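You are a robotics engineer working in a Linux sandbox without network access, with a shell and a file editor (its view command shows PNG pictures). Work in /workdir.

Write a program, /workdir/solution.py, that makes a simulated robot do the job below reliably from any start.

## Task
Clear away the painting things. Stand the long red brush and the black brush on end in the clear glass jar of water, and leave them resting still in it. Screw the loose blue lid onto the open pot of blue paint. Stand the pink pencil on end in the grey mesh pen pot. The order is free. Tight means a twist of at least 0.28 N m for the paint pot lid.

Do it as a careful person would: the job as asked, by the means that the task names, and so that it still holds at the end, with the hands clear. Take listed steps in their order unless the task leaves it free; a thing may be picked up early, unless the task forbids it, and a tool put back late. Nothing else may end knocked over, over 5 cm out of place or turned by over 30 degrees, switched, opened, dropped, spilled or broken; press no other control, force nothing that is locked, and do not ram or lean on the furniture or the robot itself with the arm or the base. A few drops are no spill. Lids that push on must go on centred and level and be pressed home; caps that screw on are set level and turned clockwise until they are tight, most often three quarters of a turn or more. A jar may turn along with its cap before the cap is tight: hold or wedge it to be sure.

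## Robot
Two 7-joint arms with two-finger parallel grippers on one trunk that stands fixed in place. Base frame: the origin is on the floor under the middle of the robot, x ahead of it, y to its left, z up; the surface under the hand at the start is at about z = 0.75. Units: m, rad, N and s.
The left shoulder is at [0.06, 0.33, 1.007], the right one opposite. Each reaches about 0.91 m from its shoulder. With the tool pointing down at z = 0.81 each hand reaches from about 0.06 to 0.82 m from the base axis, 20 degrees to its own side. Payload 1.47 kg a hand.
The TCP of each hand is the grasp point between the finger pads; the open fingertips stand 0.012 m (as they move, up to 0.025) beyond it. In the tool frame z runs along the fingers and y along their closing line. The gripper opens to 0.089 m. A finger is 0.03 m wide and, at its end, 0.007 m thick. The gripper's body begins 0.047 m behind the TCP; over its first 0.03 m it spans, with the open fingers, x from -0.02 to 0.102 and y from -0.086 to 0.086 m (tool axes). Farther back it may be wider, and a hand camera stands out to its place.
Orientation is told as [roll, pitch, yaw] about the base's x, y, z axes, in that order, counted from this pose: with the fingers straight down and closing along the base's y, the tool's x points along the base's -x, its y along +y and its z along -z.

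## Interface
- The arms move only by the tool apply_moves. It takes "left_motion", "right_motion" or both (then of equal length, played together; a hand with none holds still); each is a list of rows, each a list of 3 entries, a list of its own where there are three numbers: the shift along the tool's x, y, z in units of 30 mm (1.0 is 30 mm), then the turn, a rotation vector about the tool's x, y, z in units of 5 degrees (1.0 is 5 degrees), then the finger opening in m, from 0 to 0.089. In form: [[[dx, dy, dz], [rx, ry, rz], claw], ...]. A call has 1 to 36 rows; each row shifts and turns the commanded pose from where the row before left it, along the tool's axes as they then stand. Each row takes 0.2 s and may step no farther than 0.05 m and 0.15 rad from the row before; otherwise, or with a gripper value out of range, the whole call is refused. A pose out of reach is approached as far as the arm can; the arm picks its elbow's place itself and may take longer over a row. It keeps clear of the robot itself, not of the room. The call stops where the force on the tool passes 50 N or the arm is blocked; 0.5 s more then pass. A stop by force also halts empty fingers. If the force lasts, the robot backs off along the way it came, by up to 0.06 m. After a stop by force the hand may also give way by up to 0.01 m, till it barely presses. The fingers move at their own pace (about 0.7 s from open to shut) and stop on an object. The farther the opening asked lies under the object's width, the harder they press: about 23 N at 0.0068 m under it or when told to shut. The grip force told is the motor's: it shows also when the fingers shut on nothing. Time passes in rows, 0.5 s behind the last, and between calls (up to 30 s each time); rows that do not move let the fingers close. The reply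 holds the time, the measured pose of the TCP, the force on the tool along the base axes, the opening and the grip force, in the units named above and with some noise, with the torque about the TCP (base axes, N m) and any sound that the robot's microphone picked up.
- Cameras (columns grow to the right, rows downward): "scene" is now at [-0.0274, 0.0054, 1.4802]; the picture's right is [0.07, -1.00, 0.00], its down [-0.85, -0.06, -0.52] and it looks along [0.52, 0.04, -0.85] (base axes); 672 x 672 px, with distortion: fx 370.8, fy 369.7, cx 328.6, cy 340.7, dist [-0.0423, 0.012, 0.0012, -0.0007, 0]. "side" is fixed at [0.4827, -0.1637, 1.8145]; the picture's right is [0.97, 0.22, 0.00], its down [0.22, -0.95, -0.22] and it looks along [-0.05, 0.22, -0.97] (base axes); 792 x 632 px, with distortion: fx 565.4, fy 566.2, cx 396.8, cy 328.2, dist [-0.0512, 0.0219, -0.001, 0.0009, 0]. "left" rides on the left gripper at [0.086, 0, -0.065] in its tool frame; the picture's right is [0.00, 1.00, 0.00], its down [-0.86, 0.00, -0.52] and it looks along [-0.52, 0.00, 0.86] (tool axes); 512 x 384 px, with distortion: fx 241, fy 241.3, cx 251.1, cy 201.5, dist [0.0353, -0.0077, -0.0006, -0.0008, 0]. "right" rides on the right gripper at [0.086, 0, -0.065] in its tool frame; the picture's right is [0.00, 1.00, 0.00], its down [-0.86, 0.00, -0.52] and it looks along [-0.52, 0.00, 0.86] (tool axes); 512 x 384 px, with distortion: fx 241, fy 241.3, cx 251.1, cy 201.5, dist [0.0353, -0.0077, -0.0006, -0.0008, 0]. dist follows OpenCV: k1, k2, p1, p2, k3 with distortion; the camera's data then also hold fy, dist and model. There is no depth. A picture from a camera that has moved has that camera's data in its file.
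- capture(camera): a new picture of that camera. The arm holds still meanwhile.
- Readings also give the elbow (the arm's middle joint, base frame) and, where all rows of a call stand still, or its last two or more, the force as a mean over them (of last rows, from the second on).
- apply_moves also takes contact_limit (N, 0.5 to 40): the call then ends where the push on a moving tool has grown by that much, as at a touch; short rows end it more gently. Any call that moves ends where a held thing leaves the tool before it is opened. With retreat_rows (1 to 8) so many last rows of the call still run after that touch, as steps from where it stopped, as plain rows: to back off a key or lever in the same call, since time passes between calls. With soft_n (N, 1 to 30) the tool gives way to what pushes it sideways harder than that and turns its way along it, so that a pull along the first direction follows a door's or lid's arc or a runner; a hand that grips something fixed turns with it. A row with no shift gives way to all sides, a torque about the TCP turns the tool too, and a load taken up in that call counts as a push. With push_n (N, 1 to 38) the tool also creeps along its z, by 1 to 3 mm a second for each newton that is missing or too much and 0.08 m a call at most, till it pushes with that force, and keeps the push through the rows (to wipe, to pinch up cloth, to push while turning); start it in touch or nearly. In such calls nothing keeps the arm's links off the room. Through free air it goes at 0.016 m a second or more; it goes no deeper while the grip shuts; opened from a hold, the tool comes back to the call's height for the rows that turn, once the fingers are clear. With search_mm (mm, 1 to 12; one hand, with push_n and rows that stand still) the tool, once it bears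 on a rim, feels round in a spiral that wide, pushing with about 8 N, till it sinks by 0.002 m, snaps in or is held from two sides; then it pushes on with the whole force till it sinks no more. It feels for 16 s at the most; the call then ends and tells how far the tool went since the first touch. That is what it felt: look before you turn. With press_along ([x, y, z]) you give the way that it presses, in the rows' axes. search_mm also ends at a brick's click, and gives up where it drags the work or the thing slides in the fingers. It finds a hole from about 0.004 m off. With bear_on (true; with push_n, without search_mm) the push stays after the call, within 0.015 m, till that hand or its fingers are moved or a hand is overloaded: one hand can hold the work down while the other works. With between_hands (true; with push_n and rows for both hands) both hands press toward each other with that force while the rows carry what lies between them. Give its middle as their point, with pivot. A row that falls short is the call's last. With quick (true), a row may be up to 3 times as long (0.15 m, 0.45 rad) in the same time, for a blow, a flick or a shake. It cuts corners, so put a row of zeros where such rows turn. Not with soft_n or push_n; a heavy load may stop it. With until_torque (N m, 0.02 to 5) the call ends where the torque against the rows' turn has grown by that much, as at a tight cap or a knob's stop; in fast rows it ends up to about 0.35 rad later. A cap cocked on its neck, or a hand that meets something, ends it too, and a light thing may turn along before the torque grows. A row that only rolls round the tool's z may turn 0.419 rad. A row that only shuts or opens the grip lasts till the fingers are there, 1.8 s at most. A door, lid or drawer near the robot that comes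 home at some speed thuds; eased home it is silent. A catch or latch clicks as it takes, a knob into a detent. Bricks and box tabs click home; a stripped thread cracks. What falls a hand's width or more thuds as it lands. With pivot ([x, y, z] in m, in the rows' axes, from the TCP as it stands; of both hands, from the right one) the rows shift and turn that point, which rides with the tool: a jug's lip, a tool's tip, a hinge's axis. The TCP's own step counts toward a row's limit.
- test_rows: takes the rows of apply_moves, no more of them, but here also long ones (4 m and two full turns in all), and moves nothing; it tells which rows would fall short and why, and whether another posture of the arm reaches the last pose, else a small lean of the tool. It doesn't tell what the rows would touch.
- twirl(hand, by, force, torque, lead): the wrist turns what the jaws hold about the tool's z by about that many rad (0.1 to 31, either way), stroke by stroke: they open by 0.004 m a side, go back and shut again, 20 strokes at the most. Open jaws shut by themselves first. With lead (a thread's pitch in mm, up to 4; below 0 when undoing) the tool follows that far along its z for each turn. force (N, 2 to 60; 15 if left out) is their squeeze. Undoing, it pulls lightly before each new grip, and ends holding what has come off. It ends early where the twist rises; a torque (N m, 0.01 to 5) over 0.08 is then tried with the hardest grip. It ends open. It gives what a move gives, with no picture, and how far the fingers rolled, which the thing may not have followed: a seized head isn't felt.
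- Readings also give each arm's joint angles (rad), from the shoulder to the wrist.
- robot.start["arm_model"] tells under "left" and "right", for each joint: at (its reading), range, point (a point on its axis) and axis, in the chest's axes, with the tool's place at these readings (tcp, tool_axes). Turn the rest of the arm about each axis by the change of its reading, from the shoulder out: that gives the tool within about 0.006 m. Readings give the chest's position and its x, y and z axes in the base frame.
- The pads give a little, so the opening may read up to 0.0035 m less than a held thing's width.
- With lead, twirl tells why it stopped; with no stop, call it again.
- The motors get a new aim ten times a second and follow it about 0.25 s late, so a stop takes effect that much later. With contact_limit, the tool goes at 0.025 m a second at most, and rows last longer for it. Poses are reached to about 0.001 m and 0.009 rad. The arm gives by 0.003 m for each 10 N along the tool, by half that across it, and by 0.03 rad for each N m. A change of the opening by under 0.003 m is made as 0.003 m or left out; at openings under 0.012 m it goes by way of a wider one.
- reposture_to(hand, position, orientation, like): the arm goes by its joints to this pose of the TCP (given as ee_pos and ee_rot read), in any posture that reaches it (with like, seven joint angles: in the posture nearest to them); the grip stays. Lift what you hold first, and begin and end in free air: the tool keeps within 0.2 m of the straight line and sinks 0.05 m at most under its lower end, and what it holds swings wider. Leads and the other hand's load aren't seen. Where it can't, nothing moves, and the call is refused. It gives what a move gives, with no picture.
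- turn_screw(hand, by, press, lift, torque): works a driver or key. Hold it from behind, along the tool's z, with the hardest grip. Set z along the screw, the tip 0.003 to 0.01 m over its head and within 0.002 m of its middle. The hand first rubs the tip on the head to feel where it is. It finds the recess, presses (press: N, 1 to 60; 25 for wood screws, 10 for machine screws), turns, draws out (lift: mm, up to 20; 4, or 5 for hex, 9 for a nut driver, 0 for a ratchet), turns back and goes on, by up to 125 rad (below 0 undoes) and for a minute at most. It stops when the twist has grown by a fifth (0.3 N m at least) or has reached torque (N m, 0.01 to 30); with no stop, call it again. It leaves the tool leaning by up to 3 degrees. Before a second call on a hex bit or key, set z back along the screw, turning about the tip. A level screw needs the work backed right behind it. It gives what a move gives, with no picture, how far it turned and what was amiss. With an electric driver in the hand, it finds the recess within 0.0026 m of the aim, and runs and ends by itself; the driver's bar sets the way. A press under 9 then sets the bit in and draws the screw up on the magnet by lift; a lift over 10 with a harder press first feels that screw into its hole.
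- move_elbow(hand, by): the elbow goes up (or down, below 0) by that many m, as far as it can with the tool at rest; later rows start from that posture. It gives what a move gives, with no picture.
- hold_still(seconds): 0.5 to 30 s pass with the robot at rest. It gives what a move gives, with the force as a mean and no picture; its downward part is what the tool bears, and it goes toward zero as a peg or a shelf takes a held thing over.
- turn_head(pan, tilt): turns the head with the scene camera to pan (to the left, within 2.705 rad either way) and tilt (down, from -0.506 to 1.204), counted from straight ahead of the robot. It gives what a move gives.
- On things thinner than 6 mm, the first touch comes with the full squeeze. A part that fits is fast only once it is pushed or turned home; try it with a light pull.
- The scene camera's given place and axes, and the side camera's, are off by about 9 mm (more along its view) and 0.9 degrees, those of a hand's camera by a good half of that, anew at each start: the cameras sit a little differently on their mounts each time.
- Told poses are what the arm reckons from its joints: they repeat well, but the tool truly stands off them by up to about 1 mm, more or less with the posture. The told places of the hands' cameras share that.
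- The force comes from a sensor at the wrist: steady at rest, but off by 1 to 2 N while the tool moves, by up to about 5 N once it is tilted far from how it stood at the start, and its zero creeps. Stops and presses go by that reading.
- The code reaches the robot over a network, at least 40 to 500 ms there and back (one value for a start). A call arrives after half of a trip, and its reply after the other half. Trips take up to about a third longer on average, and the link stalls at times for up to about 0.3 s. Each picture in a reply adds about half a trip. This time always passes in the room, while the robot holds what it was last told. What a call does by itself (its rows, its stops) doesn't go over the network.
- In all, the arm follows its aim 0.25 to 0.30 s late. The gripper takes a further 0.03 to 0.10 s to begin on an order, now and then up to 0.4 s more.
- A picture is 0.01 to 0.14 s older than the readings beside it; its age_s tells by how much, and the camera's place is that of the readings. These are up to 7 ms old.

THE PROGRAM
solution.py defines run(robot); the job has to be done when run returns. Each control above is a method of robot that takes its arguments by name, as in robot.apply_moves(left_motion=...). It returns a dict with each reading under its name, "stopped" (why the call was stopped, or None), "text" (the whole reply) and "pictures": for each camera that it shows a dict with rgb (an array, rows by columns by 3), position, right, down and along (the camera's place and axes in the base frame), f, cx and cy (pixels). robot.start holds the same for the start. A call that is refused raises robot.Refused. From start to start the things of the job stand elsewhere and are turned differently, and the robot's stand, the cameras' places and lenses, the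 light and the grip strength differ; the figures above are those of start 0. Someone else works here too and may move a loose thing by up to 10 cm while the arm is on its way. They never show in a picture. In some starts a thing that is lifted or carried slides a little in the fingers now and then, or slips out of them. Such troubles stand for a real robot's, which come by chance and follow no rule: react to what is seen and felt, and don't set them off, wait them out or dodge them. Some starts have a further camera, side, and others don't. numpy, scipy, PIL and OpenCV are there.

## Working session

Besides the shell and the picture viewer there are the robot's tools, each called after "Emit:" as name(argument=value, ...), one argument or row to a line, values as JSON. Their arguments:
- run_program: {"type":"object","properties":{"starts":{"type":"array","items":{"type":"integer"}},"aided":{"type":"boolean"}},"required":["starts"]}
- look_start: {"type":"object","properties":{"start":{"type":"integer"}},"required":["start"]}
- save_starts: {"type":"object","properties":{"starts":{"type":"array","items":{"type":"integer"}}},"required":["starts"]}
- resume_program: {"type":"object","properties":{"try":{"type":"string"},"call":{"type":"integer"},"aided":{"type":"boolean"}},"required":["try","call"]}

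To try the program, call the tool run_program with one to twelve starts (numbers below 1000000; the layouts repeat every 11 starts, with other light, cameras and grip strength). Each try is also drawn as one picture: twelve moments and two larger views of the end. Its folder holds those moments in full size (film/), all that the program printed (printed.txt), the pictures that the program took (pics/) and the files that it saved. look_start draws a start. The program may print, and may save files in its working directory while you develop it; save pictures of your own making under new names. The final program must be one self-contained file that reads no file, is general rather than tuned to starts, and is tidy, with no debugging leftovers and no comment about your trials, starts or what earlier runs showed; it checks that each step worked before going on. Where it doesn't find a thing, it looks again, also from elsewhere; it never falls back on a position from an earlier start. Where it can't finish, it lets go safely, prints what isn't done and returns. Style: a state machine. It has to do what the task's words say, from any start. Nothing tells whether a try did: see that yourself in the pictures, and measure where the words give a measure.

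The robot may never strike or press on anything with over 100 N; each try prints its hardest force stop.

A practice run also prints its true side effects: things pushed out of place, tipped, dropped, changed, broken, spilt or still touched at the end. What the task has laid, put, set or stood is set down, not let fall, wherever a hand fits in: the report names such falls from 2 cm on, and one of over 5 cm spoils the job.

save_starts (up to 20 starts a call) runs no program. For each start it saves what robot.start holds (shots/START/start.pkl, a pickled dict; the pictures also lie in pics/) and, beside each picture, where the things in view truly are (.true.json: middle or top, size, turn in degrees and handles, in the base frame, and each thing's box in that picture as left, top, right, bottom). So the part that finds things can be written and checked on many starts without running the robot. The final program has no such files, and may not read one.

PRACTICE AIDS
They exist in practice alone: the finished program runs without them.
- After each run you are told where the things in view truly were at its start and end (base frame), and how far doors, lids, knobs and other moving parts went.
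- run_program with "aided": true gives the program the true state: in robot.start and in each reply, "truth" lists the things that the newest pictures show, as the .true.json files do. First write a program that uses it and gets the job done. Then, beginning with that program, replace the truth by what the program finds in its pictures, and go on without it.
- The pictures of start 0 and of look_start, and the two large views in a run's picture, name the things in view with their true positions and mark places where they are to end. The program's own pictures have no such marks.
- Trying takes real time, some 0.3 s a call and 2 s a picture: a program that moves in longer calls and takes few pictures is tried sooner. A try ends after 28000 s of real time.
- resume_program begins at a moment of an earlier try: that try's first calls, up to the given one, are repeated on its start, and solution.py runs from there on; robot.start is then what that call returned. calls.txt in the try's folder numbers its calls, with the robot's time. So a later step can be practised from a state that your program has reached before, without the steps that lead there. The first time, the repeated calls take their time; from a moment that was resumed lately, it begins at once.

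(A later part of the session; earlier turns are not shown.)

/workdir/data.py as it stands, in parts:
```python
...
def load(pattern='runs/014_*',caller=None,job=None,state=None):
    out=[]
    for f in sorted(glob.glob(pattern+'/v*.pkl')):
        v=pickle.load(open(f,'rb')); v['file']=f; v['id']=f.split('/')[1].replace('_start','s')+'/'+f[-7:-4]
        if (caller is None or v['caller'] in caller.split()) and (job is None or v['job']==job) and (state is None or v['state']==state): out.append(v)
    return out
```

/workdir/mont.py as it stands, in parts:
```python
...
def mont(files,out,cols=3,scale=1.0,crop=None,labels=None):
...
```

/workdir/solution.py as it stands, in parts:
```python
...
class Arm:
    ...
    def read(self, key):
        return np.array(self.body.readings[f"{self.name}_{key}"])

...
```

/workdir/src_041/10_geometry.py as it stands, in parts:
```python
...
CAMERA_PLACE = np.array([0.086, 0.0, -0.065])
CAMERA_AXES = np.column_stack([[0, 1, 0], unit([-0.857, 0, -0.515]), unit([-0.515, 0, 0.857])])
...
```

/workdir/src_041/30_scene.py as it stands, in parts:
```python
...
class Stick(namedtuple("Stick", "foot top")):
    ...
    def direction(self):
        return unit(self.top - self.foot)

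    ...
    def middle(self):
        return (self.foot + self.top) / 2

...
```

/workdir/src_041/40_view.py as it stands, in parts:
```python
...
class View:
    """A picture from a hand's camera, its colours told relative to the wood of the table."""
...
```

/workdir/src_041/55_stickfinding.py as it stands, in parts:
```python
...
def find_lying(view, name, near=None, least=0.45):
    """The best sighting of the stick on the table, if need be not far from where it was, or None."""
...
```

Emit:
run_program(
  starts=[100,101,102,103,104,105,106,107,108,109,110],
)

```text
start 100: the program ran to its end; ended at 482 s after 299 calls; force stops 0; side effects: none; picture: runs/041_start100/film.png
truly, at the start (base frame, m): art brush middle [0.589, 0.292, 0.755], turned -98.0 degrees; rinsing jar middle [0.496, -0.029, 0.794], turned -99.0 degrees; paste brush middle [0.503, -0.431, 0.754], turned -5.0 degrees; paint pot middle [0.642, 0.085, 0.775], turned 152.0 degrees; coloured pencil middle [0.697, -0.035, 0.753], turned -33.0 degrees; pen pot middle [0.566, -0.221, 0.799], turned -149.0 degrees; paint pot lid middle [0.5, 0.15, 0.756], turned -90.0 degrees
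truly, at the end (base frame, m): art brush middle [0.5, -0.058, 0.851], turned 92.0 degrees; rinsing jar middle [0.496, -0.029, 0.794], turned -99.0 degrees; paste brush middle [0.489, -0.012, 0.831], turned -77.0 degrees; paint pot middle [0.642, 0.08, 0.775], turned 133.0 degrees; coloured pencil middle [0.567, -0.213, 0.815], turned -98.0 degrees; pen pot middle [0.566, -0.221, 0.799], turned -149.0 degrees
truly, parts that move: black binder clip upper wire turns from 0 (shut) to 160 (open) degrees: -0 at the start, -0 to -0 on the way, -0 at the end; black binder clip jaw turns from 0 (shut) to 38 (open) degrees: -0 at the start, -0 to -0 on the way, -0 at the end; black binder clip lower wire turns from 0 (shut) to 160 (open) degrees: -0 at the start, -0 to -0 on the way, -0 at the end; hot glue rod slides from 0 (shut) to 45 (open) mm: 0 at the start, 0 to 0 on the way, 0 at the end
the lid is tight at a twist of 0.46 N m
TAKE_STICK: the fingers closed on too thin a part of the red brush
done: screw the lid tight onto the paint pot
done: stand the pencil in the pen pot
done: stand the black brush in the jar
done: stand the red brush in the jar

start 101: the program ran to its end; ended at 418 s after 275 calls; force stops 0; side effects: none; picture: runs/041_start101/film.png
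truly, at the start (base frame, m): art brush middle [0.624, 0.241, 0.755], turned 137.0 degrees; rinsing jar middle [0.669, -0.089, 0.794], turned 104.0 degrees; paste brush middle [0.63, -0.512, 0.754], turned -43.0 degrees; paint pot middle [0.555, -0.061, 0.775], turned 73.0 degrees; coloured pencil middle [0.746, -0.196, 0.753], turned -27.0 degrees; pen pot middle [0.604, -0.33, 0.799], turned -2.0 degrees; paint pot lid middle [0.55, 0.1, 0.756], turned -90.0 degrees
truly, at the end (base frame, m): art brush middle [0.678, -0.117, 0.851], turned 119.0 degrees; rinsing jar middle [0.669, -0.089, 0.794], turned 104.0 degrees; paste brush middle [0.677, -0.073, 0.831], turned -103.0 degrees; paint pot middle [0.557, -0.067, 0.775], turned 54.0 degrees; coloured pencil middle [0.609, -0.323, 0.815], turned -119.0 degrees; pen pot middle [0.604, -0.33, 0.799], turned -2.0 degrees
truly, parts that move: black binder clip jaw turns from 0 (shut) to 38 (open) degrees: -0 at the start, -0 to -0 on the way, -0 at the end; black binder clip upper wire turns from 0 (shut) to 160 (open) degrees: -0 at the start, -0 to -0 on the way, -0 at the end; black binder clip lower wire turns from 0 (shut) to 160 (open) degrees: -0 at the start, -0 to -0 on the way, -0 at the end; hot glue rod slides from 0 (shut) to 45 (open) mm: 0 at the start, 0 to 0 on the way, 0 at the end; glue gun trigger slides from 0 (shut) to 10 (open) mm: -0 at the start, -0 to -0 on the way, -0 at the end
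the lid is tight at a twist of 0.46 N m
TAKE_STICK: the fingers did not close on the red brush
done: screw the lid tight onto the paint pot
done: stand the pencil in the pen pot
done: stand the black brush in the jar
done: stand the red brush in the jar

start 102: the program ran to its end; ended at 382 s after 254 calls; force stops 0; side effects: none; picture: runs/041_start102/film.png
truly, at the start (base frame, m): art brush middle [0.564, 0.3, 0.755], turned 51.0 degrees; rinsing jar middle [0.695, -0.025, 0.794], turned -170.0 degrees; paste brush middle [0.542, -0.378, 0.754], turned 133.0 degrees; paint pot middle [0.435, -0.009, 0.775], turned 68.0 degrees; coloured pencil middle [0.688, -0.178, 0.753], turned -143.0 degrees; pen pot middle [0.417, -0.242, 0.799], turned 93.0 degrees; paint pot lid middle [0.5, 0.15, 0.756], turned -90.0 degrees; paper swim ring middle [0.685, -0.265, 0.75], its own corners [[0.674, -0.254, 0.75], [0.674, -0.276, 0.75], [0.696, -0.276, 0.75], [0.696, -0.254, 0.75]], 100% lying open; paper swim ring middle [0.68, -0.335, 0.75], its own corners [[0.669, -0.324, 0.75], [0.669, -0.346, 0.75], [0.691, -0.346, 0.75], [0.691, -0.325, 0.75]], 100% lying open
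truly, at the end (base frame, m): art brush middle [0.692, 0.004, 0.852], turned -98.0 degrees; rinsing jar middle [0.695, -0.025, 0.794], turned -170.0 degrees; paste brush middle [0.698, -0.007, 0.831], turned -99.0 degrees; paint pot middle [0.438, -0.011, 0.775], turned 56.0 degrees; coloured pencil middle [0.422, -0.261, 0.823], turned -79.0 degrees; pen pot middle [0.417, -0.242, 0.799], turned 93.0 degrees
truly, parts that move: black binder clip upper wire turns from 0 (shut) to 160 (open) degrees: -0 at the start, -0 to -0 on the way, -0 at the end; black binder clip jaw turns from 0 (shut) to 38 (open) degrees: -0 at the start, -0 to -0 on the way, -0 at the end; black binder clip lower wire turns from 0 (shut) to 160 (open) degrees: -0 at the start, -0 to -0 on the way, -0 at the end; glue gun trigger slides from 0 (shut) to 10 (open) mm: -0 at the start, -0 to -0 on the way, -0 at the end
the lid is tight at a twist of 0.47 N m
done: screw the lid tight onto the paint pot
done: stand the pencil in the pen pot
done: stand the black brush in the jar
done: stand the red brush in the jar

start 103: the program ran to its end; ended at 430 s after 287 calls; force stops 0; side effects: none; picture: runs/041_start103/film.png
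truly, at the start (base frame, m): art brush middle [0.595, 0.184, 0.755], turned -14.0 degrees; rinsing jar middle [0.506, -0.05, 0.794], turned -168.0 degrees; paste brush middle [0.641, -0.309, 0.754], turned 35.0 degrees; paint pot middle [0.68, 0.031, 0.775], turned 68.0 degrees; coloured pencil middle [0.724, -0.159, 0.753], turned 3.0 degrees; pen pot middle [0.499, -0.211, 0.799], turned -76.0 degrees; paint pot lid middle [0.55, 0.1, 0.756], turned -90.0 degrees
truly, at the end (base frame, m): art brush middle [0.523, -0.073, 0.852], turned 139.0 degrees; rinsing jar middle [0.506, -0.05, 0.794], turned -168.0 degrees; paste brush middle [0.525, -0.053, 0.832], turned 151.0 degrees; paint pot middle [0.688, 0.026, 0.775], turned 41.0 degrees; coloured pencil middle [0.503, -0.203, 0.815], turned -99.0 degrees; pen pot middle [0.499, -0.211, 0.799], turned -76.0 degrees
truly, parts that move: black binder clip jaw turns from 0 (shut) to 38 (open) degrees: -0 at the start, -0 to -0 on the way, -0 at the end; black binder clip upper wire turns from 0 (shut) to 160 (open) degrees: -0 at the start, -0 to -0 on the way, -0 at the end; black binder clip lower wire turns from 0 (shut) to 160 (open) degrees: -0 at the start, -0 to -0 on the way, -0 at the end; hot glue rod slides from 0 (shut) to 45 (open) mm: 0 at the start, 0 to 0 on the way, 0 at the end; glue gun switch slides from 0 (shut) to 8 (open) mm: 0 at the start, 0 to 0 on the way, 0 at the end
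the lid is tight at a twist of 0.48 N m
done: screw the lid tight onto the paint pot
done: stand the pencil in the pen pot
done: stand the black brush in the jar
done: stand the red brush in the jar

start 104: the program ran to its end; ended at 379 s after 264 calls; force stops 0; side effects: none; picture: runs/041_start104/film.png
truly, at the start (base frame, m): art brush middle [0.538, 0.423, 0.755], turned 93.0 degrees; rinsing jar middle [0.601, 0.029, 0.794], turned 52.0 degrees; paste brush middle [0.446, -0.266, 0.754], turned -133.0 degrees; paint pot middle [0.462, 0.041, 0.775], turned 93.0 degrees; coloured pencil middle [0.693, -0.139, 0.753], turned 5.0 degrees; pen pot middle [0.441, -0.092, 0.799], turned -64.0 degrees; paint pot lid middle [0.5, 0.2, 0.756], turned -90.0 degrees
truly, at the end (base frame, m): art brush middle [0.629, 0.024, 0.851], turned 163.0 degrees; rinsing jar middle [0.601, 0.029, 0.794], turned 52.0 degrees; paste brush middle [0.617, 0.019, 0.831], turned 168.0 degrees; paint pot middle [0.463, 0.037, 0.775], turned 75.0 degrees; coloured pencil middle [0.44, -0.084, 0.815], turned -80.0 degrees; pen pot middle [0.441, -0.092, 0.799], turned -64.0 degrees
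truly, parts that move: black binder clip upper wire turns from 0 (shut) to 160 (open) degrees: -0 at the start, -0 to -0 on the way, -0 at the end; black binder clip jaw turns from 0 (shut) to 38 (open) degrees: -0 at the start, -0 to -0 on the way, -0 at the end; black binder clip lower wire turns from 0 (shut) to 160 (open) degrees: -0 at the start, -0 to -0 on the way, -0 at the end
the lid is tight at a twist of 0.45 N m
done: screw the lid tight onto the paint pot
done: stand the pencil in the pen pot
done: stand the black brush in the jar
done: stand the red brush in the jar

start 105: the program ran to its end; ended at 428 s after 265 calls; force stops 0; side effects: none; picture: runs/041_start105/film.png
truly, at the start (base frame, m): art brush middle [0.656, 0.194, 0.755], turned -4.0 degrees; rinsing jar middle [0.533, -0.192, 0.794], turned 69.0 degrees; paste brush middle [0.517, -0.507, 0.754], turned -15.0 degrees; paint pot middle [0.529, -0.029, 0.775], turned 31.0 degrees; coloured pencil middle [0.752, -0.223, 0.753], turned 66.0 degrees; pen pot middle [0.607, -0.412, 0.799], turned 81.0 degrees; paint pot lid middle [0.55, 0.1, 0.756], turned -90.0 degrees
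truly, at the end (base frame, m): art brush middle [0.554, -0.212, 0.852], turned 119.0 degrees; rinsing jar middle [0.533, -0.192, 0.794], turned 69.0 degrees; paste brush middle [0.537, -0.174, 0.831], turned -111.0 degrees; paint pot middle [0.53, -0.033, 0.775], turned 17.0 degrees; coloured pencil middle [0.607, -0.401, 0.816], turned -130.0 degrees; pen pot middle [0.607, -0.412, 0.799], turned 81.0 degrees
truly, parts that move: black binder clip jaw turns from 0 (shut) to 38 (open) degrees: -0 at the start, -0 to -0 on the way, -0 at the end; black binder clip upper wire turns from 0 (shut) to 160 (open) degrees: -0 at the start, -0 to -0 on the way, -0 at the end; black binder clip lower wire turns from 0 (shut) to 160 (open) degrees: -0 at the start, -0 to -0 on the way, -0 at the end; hot glue rod slides from 0 (shut) to 45 (open) mm: 0 at the start, 0 to 0 on the way, 0 at the end; glue gun switch slides from 0 (shut) to 8 (open) mm: 0 at the start, 0 to 0 on the way, 0 at the end; glue gun trigger slides from 0 (shut) to 10 (open) mm: -0 at the start, -0 to -0 on the way, -0 at the end
the lid is tight at a twist of 0.46 N m
done: screw the lid tight onto the paint pot
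done: stand the pencil in the pen pot
done: stand the black brush in the jar
done: stand the red brush in the jar

start 106: the program ran to its end; ended at 441 s after 242 calls; force stops 0; side effects: none; picture: runs/041_start106/film.png
truly, at the start (base frame, m): art brush middle [0.589, 0.325, 0.755], turned 140.0 degrees; rinsing jar middle [0.541, 0.112, 0.794], turned -32.0 degrees; paste brush middle [0.349, -0.348, 0.754], turned 99.0 degrees; paint pot middle [0.375, 0.041, 0.775], turned -140.0 degrees; coloured pencil middle [0.6, -0.134, 0.753], turned -138.0 degrees; pen pot middle [0.421, -0.175, 0.799], turned 29.0 degrees; paper swim ring middle [0.635, -0.265, 0.75], its own corners [[0.624, -0.254, 0.75], [0.624, -0.276, 0.75], [0.646, -0.276, 0.75], [0.646, -0.254, 0.75]], 100% lying open; paint pot lid middle [0.45, 0.15, 0.756], turned -90.0 degrees; paper swim ring middle [0.63, -0.335, 0.75], its own corners [[0.619, -0.324, 0.75], [0.619, -0.346, 0.75], [0.641, -0.346, 0.75], [0.641, -0.325, 0.75]], 100% lying open; wooden parasol stand middle [0.7, -0.295, 0.763], turned -90.0 degrees
truly, at the end (base frame, m): art brush middle [0.57, 0.108, 0.851], turned 163.0 degrees; rinsing jar middle [0.541, 0.112, 0.794], turned -32.0 degrees; paste brush middle [0.554, 0.098, 0.832], turned 152.0 degrees; paint pot middle [0.378, 0.039, 0.775], turned -147.0 degrees; coloured pencil middle [0.437, -0.187, 0.823], turned -40.0 degrees; pen pot middle [0.422, -0.176, 0.799], turned 29.0 degrees
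truly, parts that move: black binder clip upper wire turns from 0 (shut) to 160 (open) degrees: -0 at the start, -0 to -0 on the way, -0 at the end; black binder clip jaw turns from 0 (shut) to 38 (open) degrees: -0 at the start, -0 to -0 on the way, -0 at the end; black binder clip lower wire turns from 0 (shut) to 160 (open) degrees: -0 at the start, -0 to -0 on the way, -0 at the end; hot glue rod slides from 0 (shut) to 45 (open) mm: 0 at the start, 0 to 0 on the way, 0 at the end
the lid is tight at a twist of 0.39 N m
done: screw the lid tight onto the paint pot
done: stand the pencil in the pen pot
done: stand the black brush in the jar
done: stand the red brush in the jar

start 107: the program ran to its end; ended at 545 s after 290 calls; force stops 0; side effects: none; picture: runs/041_start107/film.png
truly, at the start (base frame, m): art brush middle [0.516, 0.374, 0.755], turned -162.0 degrees; rinsing jar middle [0.548, 0.021, 0.794], turned -39.0 degrees; paste brush middle [0.371, -0.052, 0.754], turned 53.0 degrees; paint pot middle [0.392, 0.093, 0.775], turned 125.0 degrees; coloured pencil middle [0.605, -0.087, 0.753], turned 2.0 degrees; pen pot middle [0.457, -0.271, 0.799], turned 2.0 degrees; paint pot lid middle [0.45, 0.2, 0.756], turned -90.0 degrees
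truly, at the end (base frame, m): art brush middle [0.546, -0.009, 0.851], turned 79.0 degrees; rinsing jar middle [0.548, 0.021, 0.794], turned -39.0 degrees; paste brush middle [0.54, 0.004, 0.831], turned 83.0 degrees; paint pot middle [0.395, 0.091, 0.775], turned 115.0 degrees; coloured pencil middle [0.459, -0.28, 0.815], turned 82.0 degrees; pen pot middle [0.457, -0.271, 0.799], turned 2.0 degrees
truly, parts that move: black binder clip upper wire turns from 0 (shut) to 160 (open) degrees: -0 at the start, -0 to -0 on the way, -0 at the end; black binder clip jaw turns from 0 (shut) to 38 (open) degrees: -0 at the start, -0 to -0 on the way, -0 at the end; black binder clip lower wire turns from 0 (shut) to 160 (open) degrees: -0 at the start, -0 to -0 on the way, -0 at the end
the lid is tight at a twist of 0.50 N m
TAKE_STICK: the fingers did not close on the red brush
done: screw the lid tight onto the paint pot
done: stand the pencil in the pen pot
done: stand the black brush in the jar
done: stand the red brush in the jar

start 108: the program ran to its end; ended at 377 s after 243 calls; force stops 0; side effects: none; picture: runs/041_start108/film.png
truly, at the start (base frame, m): art brush middle [0.544, 0.334, 0.755], turned 170.0 degrees; rinsing jar middle [0.631, 0.051, 0.794], turned 174.0 degrees; paste brush middle [0.531, -0.249, 0.754], turned 71.0 degrees; paint pot middle [0.483, 0.069, 0.775], turned 36.0 degrees; coloured pencil middle [0.673, -0.076, 0.753], turned 60.0 degrees; pen pot middle [0.376, -0.125, 0.799], turned 66.0 degrees; paint pot lid middle [0.45, 0.2, 0.756], turned -90.0 degrees; paper swim ring middle [0.635, -0.215, 0.75], its own corners [[0.624, -0.204, 0.75], [0.624, -0.226, 0.75], [0.646, -0.226,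 0.75], [0.646, -0.204, 0.75]], 100% lying open
truly, at the end (base frame, m): art brush middle [0.657, 0.037, 0.851], turned 161.0 degrees; rinsing jar middle [0.631, 0.051, 0.794], turned 173.0 degrees; paste brush middle [0.649, 0.048, 0.831], turned 165.0 degrees; paint pot middle [0.485, 0.067, 0.775], turned 29.0 degrees; coloured pencil middle [0.382, -0.131, 0.815], turned 122.0 degrees; pen pot middle [0.376, -0.125, 0.799], turned 66.0 degrees
truly, parts that move: black binder clip upper wire turns from 0 (shut) to 160 (open) degrees: -0 at the start, -0 to -0 on the way, -0 at the end; black binder clip jaw turns from 0 (shut) to 38 (open) degrees: -0 at the start, -0 to -0 on the way, -0 at the end; black binder clip lower wire turns from 0 (shut) to 160 (open) degrees: -0 at the start, -0 to -0 on the way, -0 at the end; hot glue rod slides from 0 (shut) to 45 (open) mm: 0 at the start, 0 to 0 on the way, 0 at the end; glue gun switch slides from 0 (shut) to 8 (open) mm: 0 at the start, 0 to 0 on the way, 0 at the end; glue gun trigger slides from 0 (shut) to 10 (open) mm: -0 at the start, -0 to -0 on the way, -0 at the end
the lid is tight at a twist of 0.43 N m
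done: screw the lid tight onto the paint pot
done: stand the pencil in the pen pot
done: stand the black brush in the jar
done: stand the red brush in the jar

start 109: the program ran to its end; ended at 377 s after 252 calls; force stops 0; side effects: none; picture: runs/041_start109/film.png
truly, at the start (base frame, m): art brush middle [0.444, 0.431, 0.755], turned -44.0 degrees; rinsing jar middle [0.501, 0.025, 0.794], turned 127.0 degrees; paste brush middle [0.644, -0.319, 0.754], turned -178.0 degrees; paint pot middle [0.639, 0.13, 0.775], turned 135.0 degrees; coloured pencil middle [0.656, -0.124, 0.753], turned 136.0 degrees; pen pot middle [0.486, -0.323, 0.799], turned -103.0 degrees; paint pot lid middle [0.5, 0.2, 0.756], turned -90.0 degrees
truly, at the end (base frame, m): art brush middle [0.506, -0.004, 0.851], turned 99.0 degrees; rinsing jar middle [0.501, 0.025, 0.794], turned 127.0 degrees; paste brush middle [0.491, 0.041, 0.832], turned -74.0 degrees; paint pot middle [0.642, 0.127, 0.775], turned 126.0 degrees; coloured pencil middle [0.491, -0.303, 0.823], turned 81.0 degrees; pen pot middle [0.486, -0.323, 0.799], turned -103.0 degrees
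truly, parts that move: black binder clip upper wire turns from 0 (shut) to 160 (open) degrees: -0 at the start, -0 to -0 on the way, -0 at the end; black binder clip jaw turns from 0 (shut) to 38 (open) degrees: -0 at the start, -0 to -0 on the way, -0 at the end; black binder clip lower wire turns from 0 (shut) to 160 (open) degrees: -0 at the start, -0 to -0 on the way, -0 at the end; hot glue rod slides from 0 (shut) to 45 (open) mm: 0 at the start, 0 to 0 on the way, 0 at the end; glue gun switch slides from 0 (shut) to 8 (open) mm: 0 at the start, 0 to 0 on the way, 0 at the end; glue gun trigger slides from 0 (shut) to 10 (open) mm: -0 at the start, -0 to -0 on the way, -0 at the end
the lid is tight at a twist of 0.44 N m
done: screw the lid tight onto the paint pot
done: stand the pencil in the pen pot
done: stand the black brush in the jar
done: stand the red brush in the jar

start 110: the program ran to its end; ended at 472 s after 282 calls; force stops 0; side effects: none; picture: runs/041_start110/film.png
truly, at the start (base frame, m): art brush middle [0.508, 0.383, 0.755], turned 42.0 degrees; rinsing jar middle [0.44, 0.105, 0.794], turned 127.0 degrees; paste brush middle [0.569, -0.177, 0.754], turned 178.0 degrees; paint pot middle [0.689, 0.089, 0.775], turned 27.0 degrees; coloured pencil middle [0.718, -0.114, 0.753], turned -123.0 degrees; pen pot middle [0.574, -0.26, 0.799], turned -142.0 degrees; paint pot lid middle [0.5, 0.2, 0.756], turned -90.0 degrees
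truly, at the end (base frame, m): art brush middle [0.453, 0.079, 0.851], turned 109.0 degrees; rinsing jar middle [0.44, 0.105, 0.794], turned 127.0 degrees; paste brush middle [0.427, 0.118, 0.831], turned -56.0 degrees; paint pot middle [0.69, 0.086, 0.775], turned -10.0 degrees; coloured pencil middle [0.578, -0.251, 0.817], turned 62.0 degrees; pen pot middle [0.574, -0.26, 0.799], turned -142.0 degrees
truly, parts that move: black binder clip upper wire turns from 0 (shut) to 160 (open) degrees: -0 at the start, -0 to -0 on the way, -0 at the end; black binder clip jaw turns from 0 (shut) to 38 (open) degrees: -0 at the start, -0 to -0 on the way, -0 at the end; black binder clip lower wire turns from 0 (shut) to 160 (open) degrees: -0 at the start, -0 to -0 on the way, -0 at the end; hot glue rod slides from 0 (shut) to 45 (open) mm: 0 at the start, 0 to 0 on the way, 0 at the end; glue gun switch slides from 0 (shut) to 8 (open) mm: 0 at the start, 0 to 0 on the way, 0 at the end; glue gun trigger slides from 0 (shut) to 10 (open) mm: -0 at the start, -0 to -0 on the way, -0 at the end
the lid is tight at a twist of 0.44 N m
done: screw the lid tight onto the paint pot
done: stand the pencil in the pen pot
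done: stand the black brush in the jar
done: stand the red brush in the jar
```

```bash
cd /workdir && cmp solution.py final_d.py && cmp solution.py runs/041_start110/solution.py && echo same && python3 v/ends.py 041
```

```text
same
```

View /workdir/v/a.png

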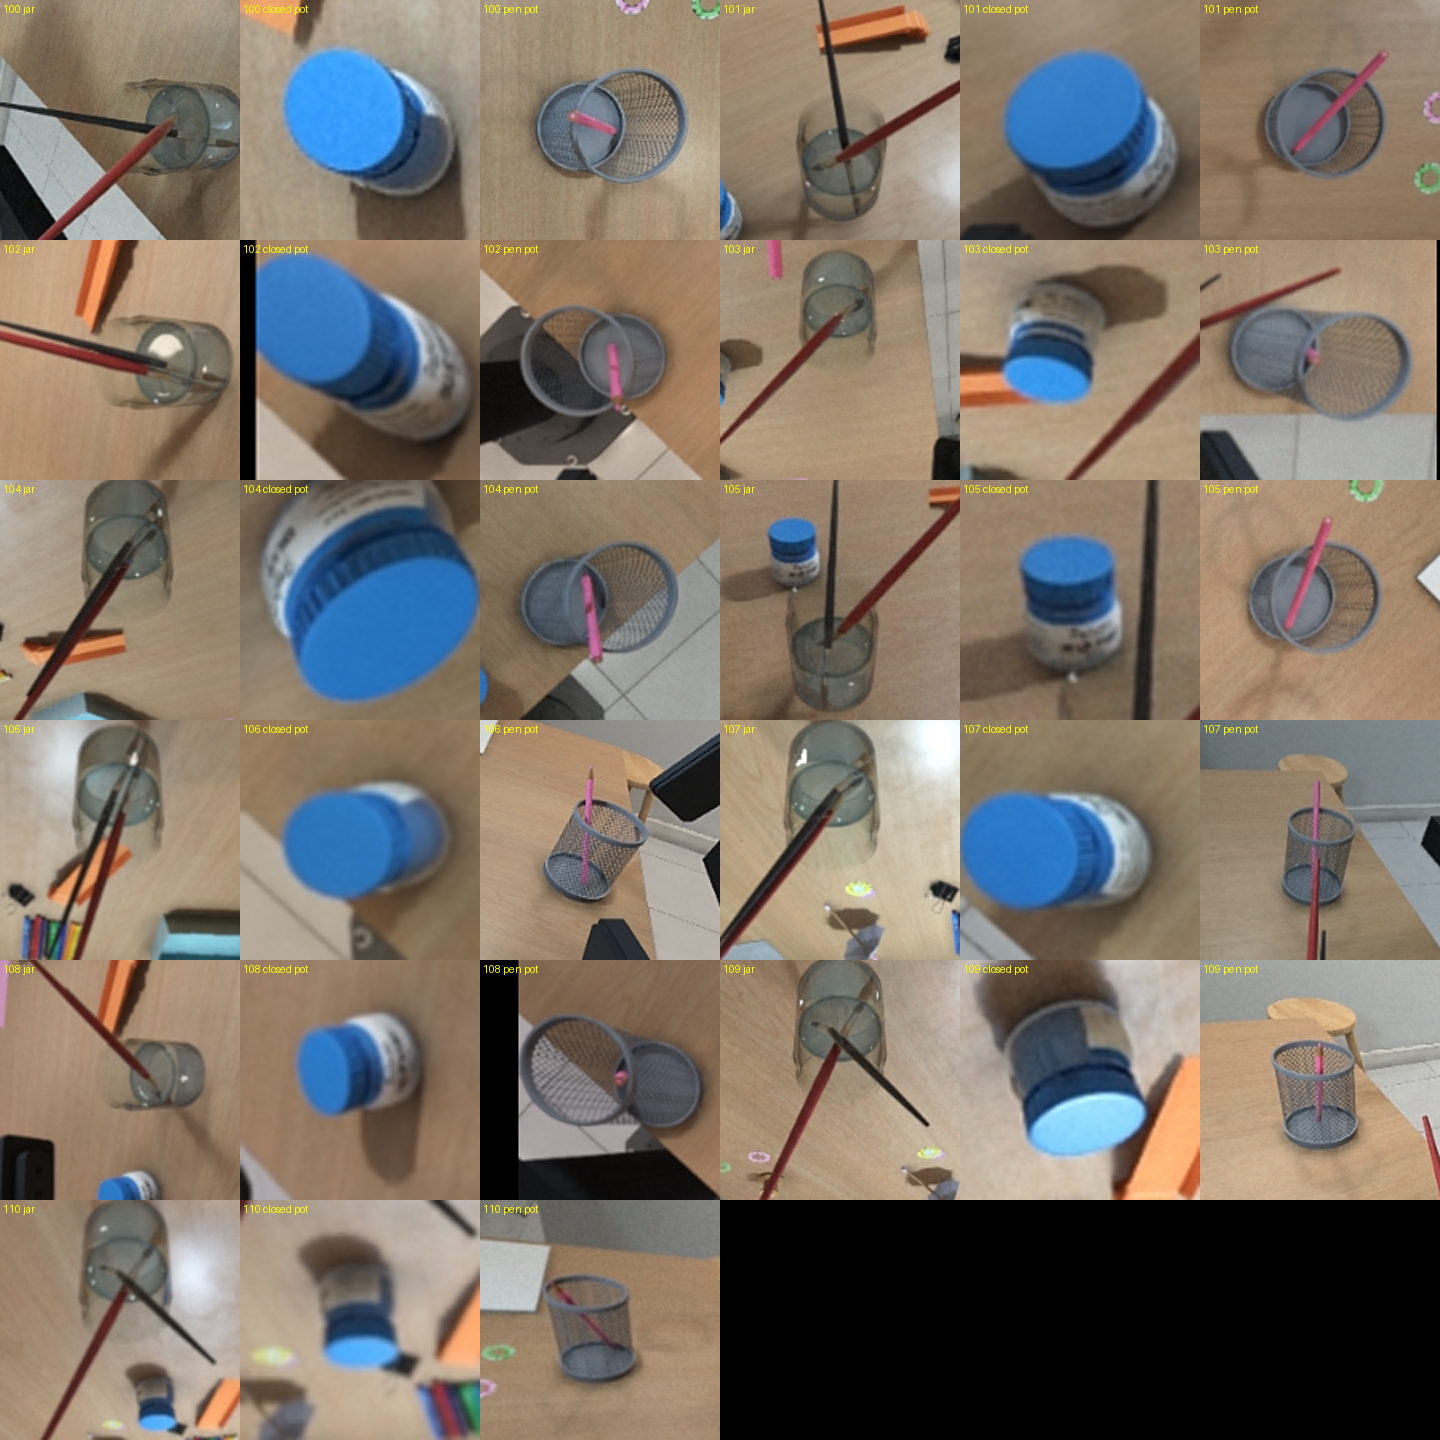

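```bash
cd /workdir && cat > v/t_miss.py <<'E'
import sys; sys.path.insert(0,'/workdir')
from dev import *
import json
from PIL import Image
TRUE={100:(0.589,0.292),101:(0.624,0.241),107:(0.516,0.374)}
ims=[];L=[]
for st,xy in TRUE.items():
    seen=[]
    for f in sorted(glob.glob(f'runs/041_start{st}/pics/*_left.png'))[1:]:
        j=json.load(open(f[:-3]+'json')); R=np.column_stack([j['right'],j['down'],j['along']])@CAMERA_AXES.T
        tcp=np.array(j['position'])-R@CAMERA_PLACE
        if R[2,2]<-0.95 and 0.9<tcp[2]<0.94 and int(f.split('/')[-1][:3])>200 and np.linalg.norm(tcp[:2]-xy)<0.2:
            rgb=np.array(Image.open(f).convert('RGB')); w=View({**j,'rgb':rgb},np.zeros(6),np.array([[0,0,5,0.01]]))
            s=find_lying(w,'red brush')
            print(st,f[-12:],None if s is None else (round(s.score,2),np.round(s.place.middle[:2],3),round(np.degrees(np.arctan2(*(-s.place.direction[1::-1]))))), 'start',xy)
            ims.append(rgb); L.append(f[5:])
mont(ims,'v/a.png',4,0.7,labels=L)
E
python3 v/t_miss.py; grep -n -A75 "def start_thread" src/75_lid.py | cut -d- -f2- | head -150
```

```text
100 263_left.png (0.79, array([0.585, 0.293]), -98) start (0.589, 0.292)
100 291_left.png (0.77, array([0.57, 0.2 ]), -99) start (0.589, 0.292)
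101 238_left.png (0.88, array([0.616, 0.238]), 137) start (0.624, 0.241)
101 265_left.png (0.87, array([0.531, 0.286]), 139) start (0.624, 0.241)
107 251_left.png (0.89, array([0.508, 0.372]), -163) start (0.516, 0.374)
107 278_left.png (0.88, array([0.519, 0.303]), -147) start (0.516, 0.374)
195:    def start_thread(self, arm, route):
        """Turns the lid most of the way down, pressing so that the table holds the pot back."""
        axis, start = arm.pose.world(arm.load.place), arm.aim
        turning = [start.turned(-part * UP, axis) for part in np.linspace(0, route.detail.turn, 26)]
        arm.move(*[start] * 4, *turning, turn=0.15, push_n=12)
        self.scene.rounds.pop("open pot", None)
        self.scene.rounds["closed pot"] = arm.pose.world(arm.load.place)[:2]
        arm.release(LID_OPENING)
        arm.go(arm.aim.shifted(0.06 * UP))
        arm.set_fingers(WIDE_OPEN)
        if not self.sits_right(arm):
            # The lamp's glare may wash out the lid's rim, so it is looked at from another side too.
            arm.go(arm.aim.turned(min(route.detail.turn, rad(60)) * UP, axis))
            self._check_lid(arm, LID_TOP_SEATED)

    def sits_right(self, arm, highest=LID_TOP_SEATED):
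        """Whether the lid is seen level, the right way up and no higher on the pot than it should be."""
        view, top = self.eyes.take(arm), at_height(self.scene.rounds["closed pot"], LID_TOP_SCREWED)
        disc = fit_lid(view, top, FACES["closed pot"])
        if disc is None or disc.tilt > rad(3) or is_hollow(view, disc.centre):
            return False
        self.scene.rounds["closed pot"] = disc.centre[:2]
        return LID_TOP_SCREWED - 0.004 < disc.centre[2] - TABLE < highest

    def _check_lid(self, arm, highest):
        if not self.sits_right(arm, highest):
            raise Setback("the lid does not sit right on the pot")

    def _holding_route(self, pot, angle):
        """The hand that holds the pot comes in low along the heading, its camera on top."""
        u, pitch = heading(angle), rad(25)
        low, past = 0.003 + FINGER_HALF_WIDTH * math.cos(pitch), 0.010 - FINGER_HALF_WIDTH * math.sin(pitch)
        hold = Pose(at_height(pot, low) + past * u, tool_axes(math.cos(pitch) * u - math.sin(pitch) * UP, UP))
        hold = hold.backed(fingertip(0.052))
        before = hold.shifted(0.03 * UP - 0.06 * u)
        way = [before.shifted(0.12 * UP), before, hold]
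        return Route(self.scene.tightness(hand_balls(POT_OPENING), way, 0.004, 0.02, ("table", *POTS)), way, angle)

    def _turning_route(self, pot, stroke):
        """The hand that turns the lid leans away from the other one and swings round the pot's axis."""
        u, lean, axis = heading(stroke.heading), rad(22), at_height(pot, 0.044)
        grip = Pose(axis, tool_axes(-math.sin(lean) * u - math.cos(lean) * UP, u)).backed(fingertip(0.047))
        first, last = grip.turned(stroke.first * UP, axis), grip.turned(stroke.last * UP, axis)
        way = [first.backed(0.1).shifted(0.04 * u), first.backed(0.03), first, last, last.backed(0.09)]
        cost = self.scene.tightness(hand_balls(LID_OPENING), way, 0.004, 0.02, POTS)
        return Route(cost - 2 * (stroke.first - stroke.last), way, stroke)

    def _tightening_plans(self, pot):
        """Pairs of plans, for the holding arm and the turning arm, the best first."""
        holding = [self._holding_route(pot, angle) for angle in around(10)]
        turning = [self._turning_route(pot, Stroke(route.detail, rad(first), rad(last)))
                   for route in holding if route.cost < math.inf for first, last in ((17, -17), (17, -1), (1, -17))]
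        pairs = []
        for holder in self.body.arms.values():
            turner = self.body.other(holder)
            holds = {plan.route.detail: plan for plan in self.planner.plans(holder, holding, tries=24)}
            wanted = [route for route in turning if route.detail.heading in holds]
            for turn in self.planner.plans(turner, wanted, most=120, tries=20):
                hold = holds[turn.route.detail.heading]
                links = self.planner.arm_balls(turner, turn.postures)[:, :LINK_BALLS].reshape(-1, 4)
                gap = gap_between(self.planner.arm_balls(holder, hold.postures), links).min()
                if gap > 0.03:
                    pairs.append((hold.cost + turn.cost + squeeze(gap, 0.08), hold, turn))
        return [pair[1:] for pair in sorted(pairs, key=lambda pair: pair[0])]

    @property
    def pot_name(self):
        return "closed pot" if "closed pot" in self.scene.rounds else "open pot"

    def _pot_passes(self, place):
        """Whether the pot can go straight to the place and stand there."""
        start, radius = self.scene.rounds[self.pot_name], ROUNDS[self.pot_name].radius
        path = np.array(ball_chain(at_height(start, 0.01), at_height(place, 0.01), radius, 10))
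        return self.scene.clearance(path[1:], ("table", *POTS)) > 0.005

    def roomy_place(self):
```

View /workdir/v/a.png

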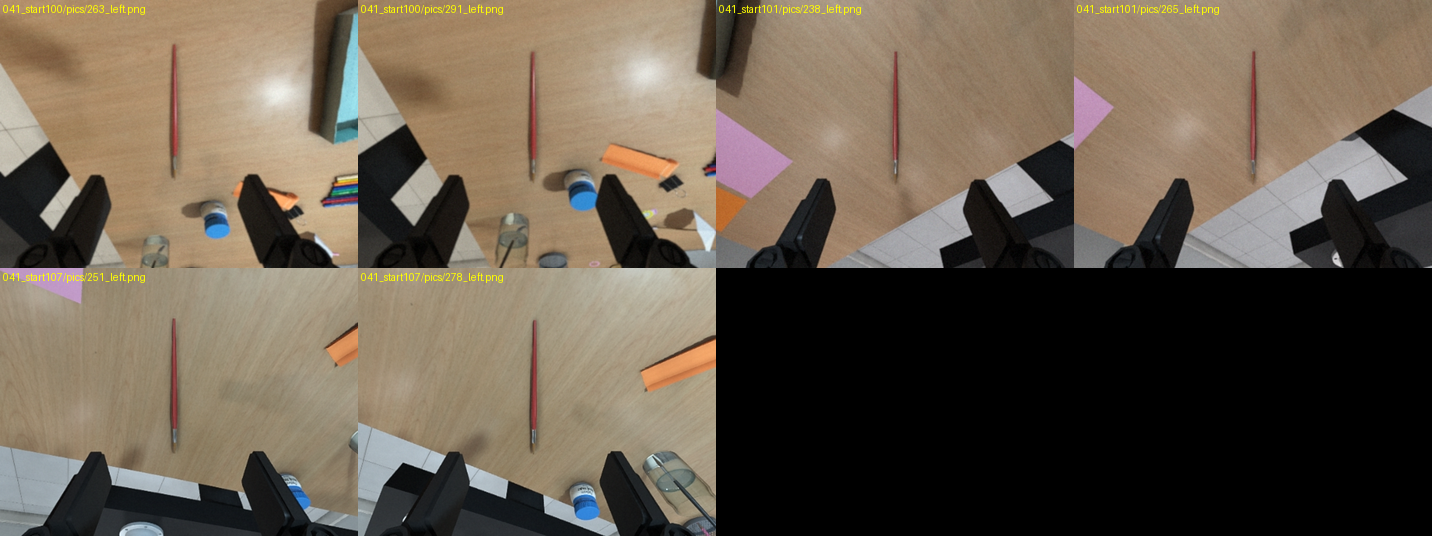

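```bash
cd /workdir && cmp solution.py runs/041_start100/solution.py && echo "solution.py is the tried one"; awk 'length>120' solution.py | wc -l; grep -n -E "^(import|from) " solution.py; grep -n -i -E "debug|truth|pickle|open\(|imwrite|\.save|TODO|start [0-9]" solution.py; python3 - <<'E'
import ast,re
src=open('/workdir/solution.py').read(); t=ast.parse(src)
names={n.name for n in ast.walk(t) if isinstance(n,(ast.FunctionDef,ast.ClassDef))}
names|={x.id for n in t.body if isinstance(n,ast.Assign) for tg in n.targets for x in ast.walk(tg) if isinstance(x,ast.Name)}
print('used once:',[n for n in sorted(names) if len(re.findall(r'\b%s\b'%n,src,re.I))<2])
E
grep -n "print(" solution.py; for d in runs/028_start81; do sort $d/printed.txt | uniq -c | sort -rn | head; done; cat runs/041_start1*/printed.txt | sort | uniq -c | sort -rn
```

```text
solution.py is the tried one
0
7:import enum
8:import functools
9:import itertools
10:import math
11:from collections import Counter, namedtuple
13:import cv2
14:import numpy as np
15:from scipy.optimize import least_squares
16:from scipy.spatial import cKDTree
17:from scipy.spatial.transform import Rotation
18:from scipy.special import erf
used once: []
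2054:                print(f"{state.name}: {trouble}")
2058:            print("done:" if job in self.done else "NOT DONE:", words)
2130:        print(f"the lid is tight at a twist of {twist:.2f} N m")
      9 TAKE_STICK: the fingers do not reach the table beside the black brush
      1 the lid is tight at a twist of 0.46 N m
      1 done: stand the red brush in the jar
      1 done: stand the pencil in the pen pot
      1 done: screw the lid tight onto the paint pot
      1 NOT DONE: stand the black brush in the jar
     11 done: stand the red brush in the jar
     11 done: stand the pencil in the pen pot
     11 done: stand the black brush in the jar
     11 done: screw the lid tight onto the paint pot
      3 the lid is tight at a twist of 0.46 N m
      2 the lid is tight at a twist of 0.44 N m
      2 TAKE_STICK: the fingers did not close on the red brush
      1 the lid is tight at a twist of 0.50 N m
      1 the lid is tight at a twist of 0.48 N m
      1 the lid is tight at a twist of 0.47 N m
      1 the lid is tight at a twist of 0.45 N m
      1 the lid is tight at a twist of 0.43 N m
      1 the lid is tight at a twist of 0.39 N m
      1 TAKE_STICK: the fingers closed on too thin a part of the red brush
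```

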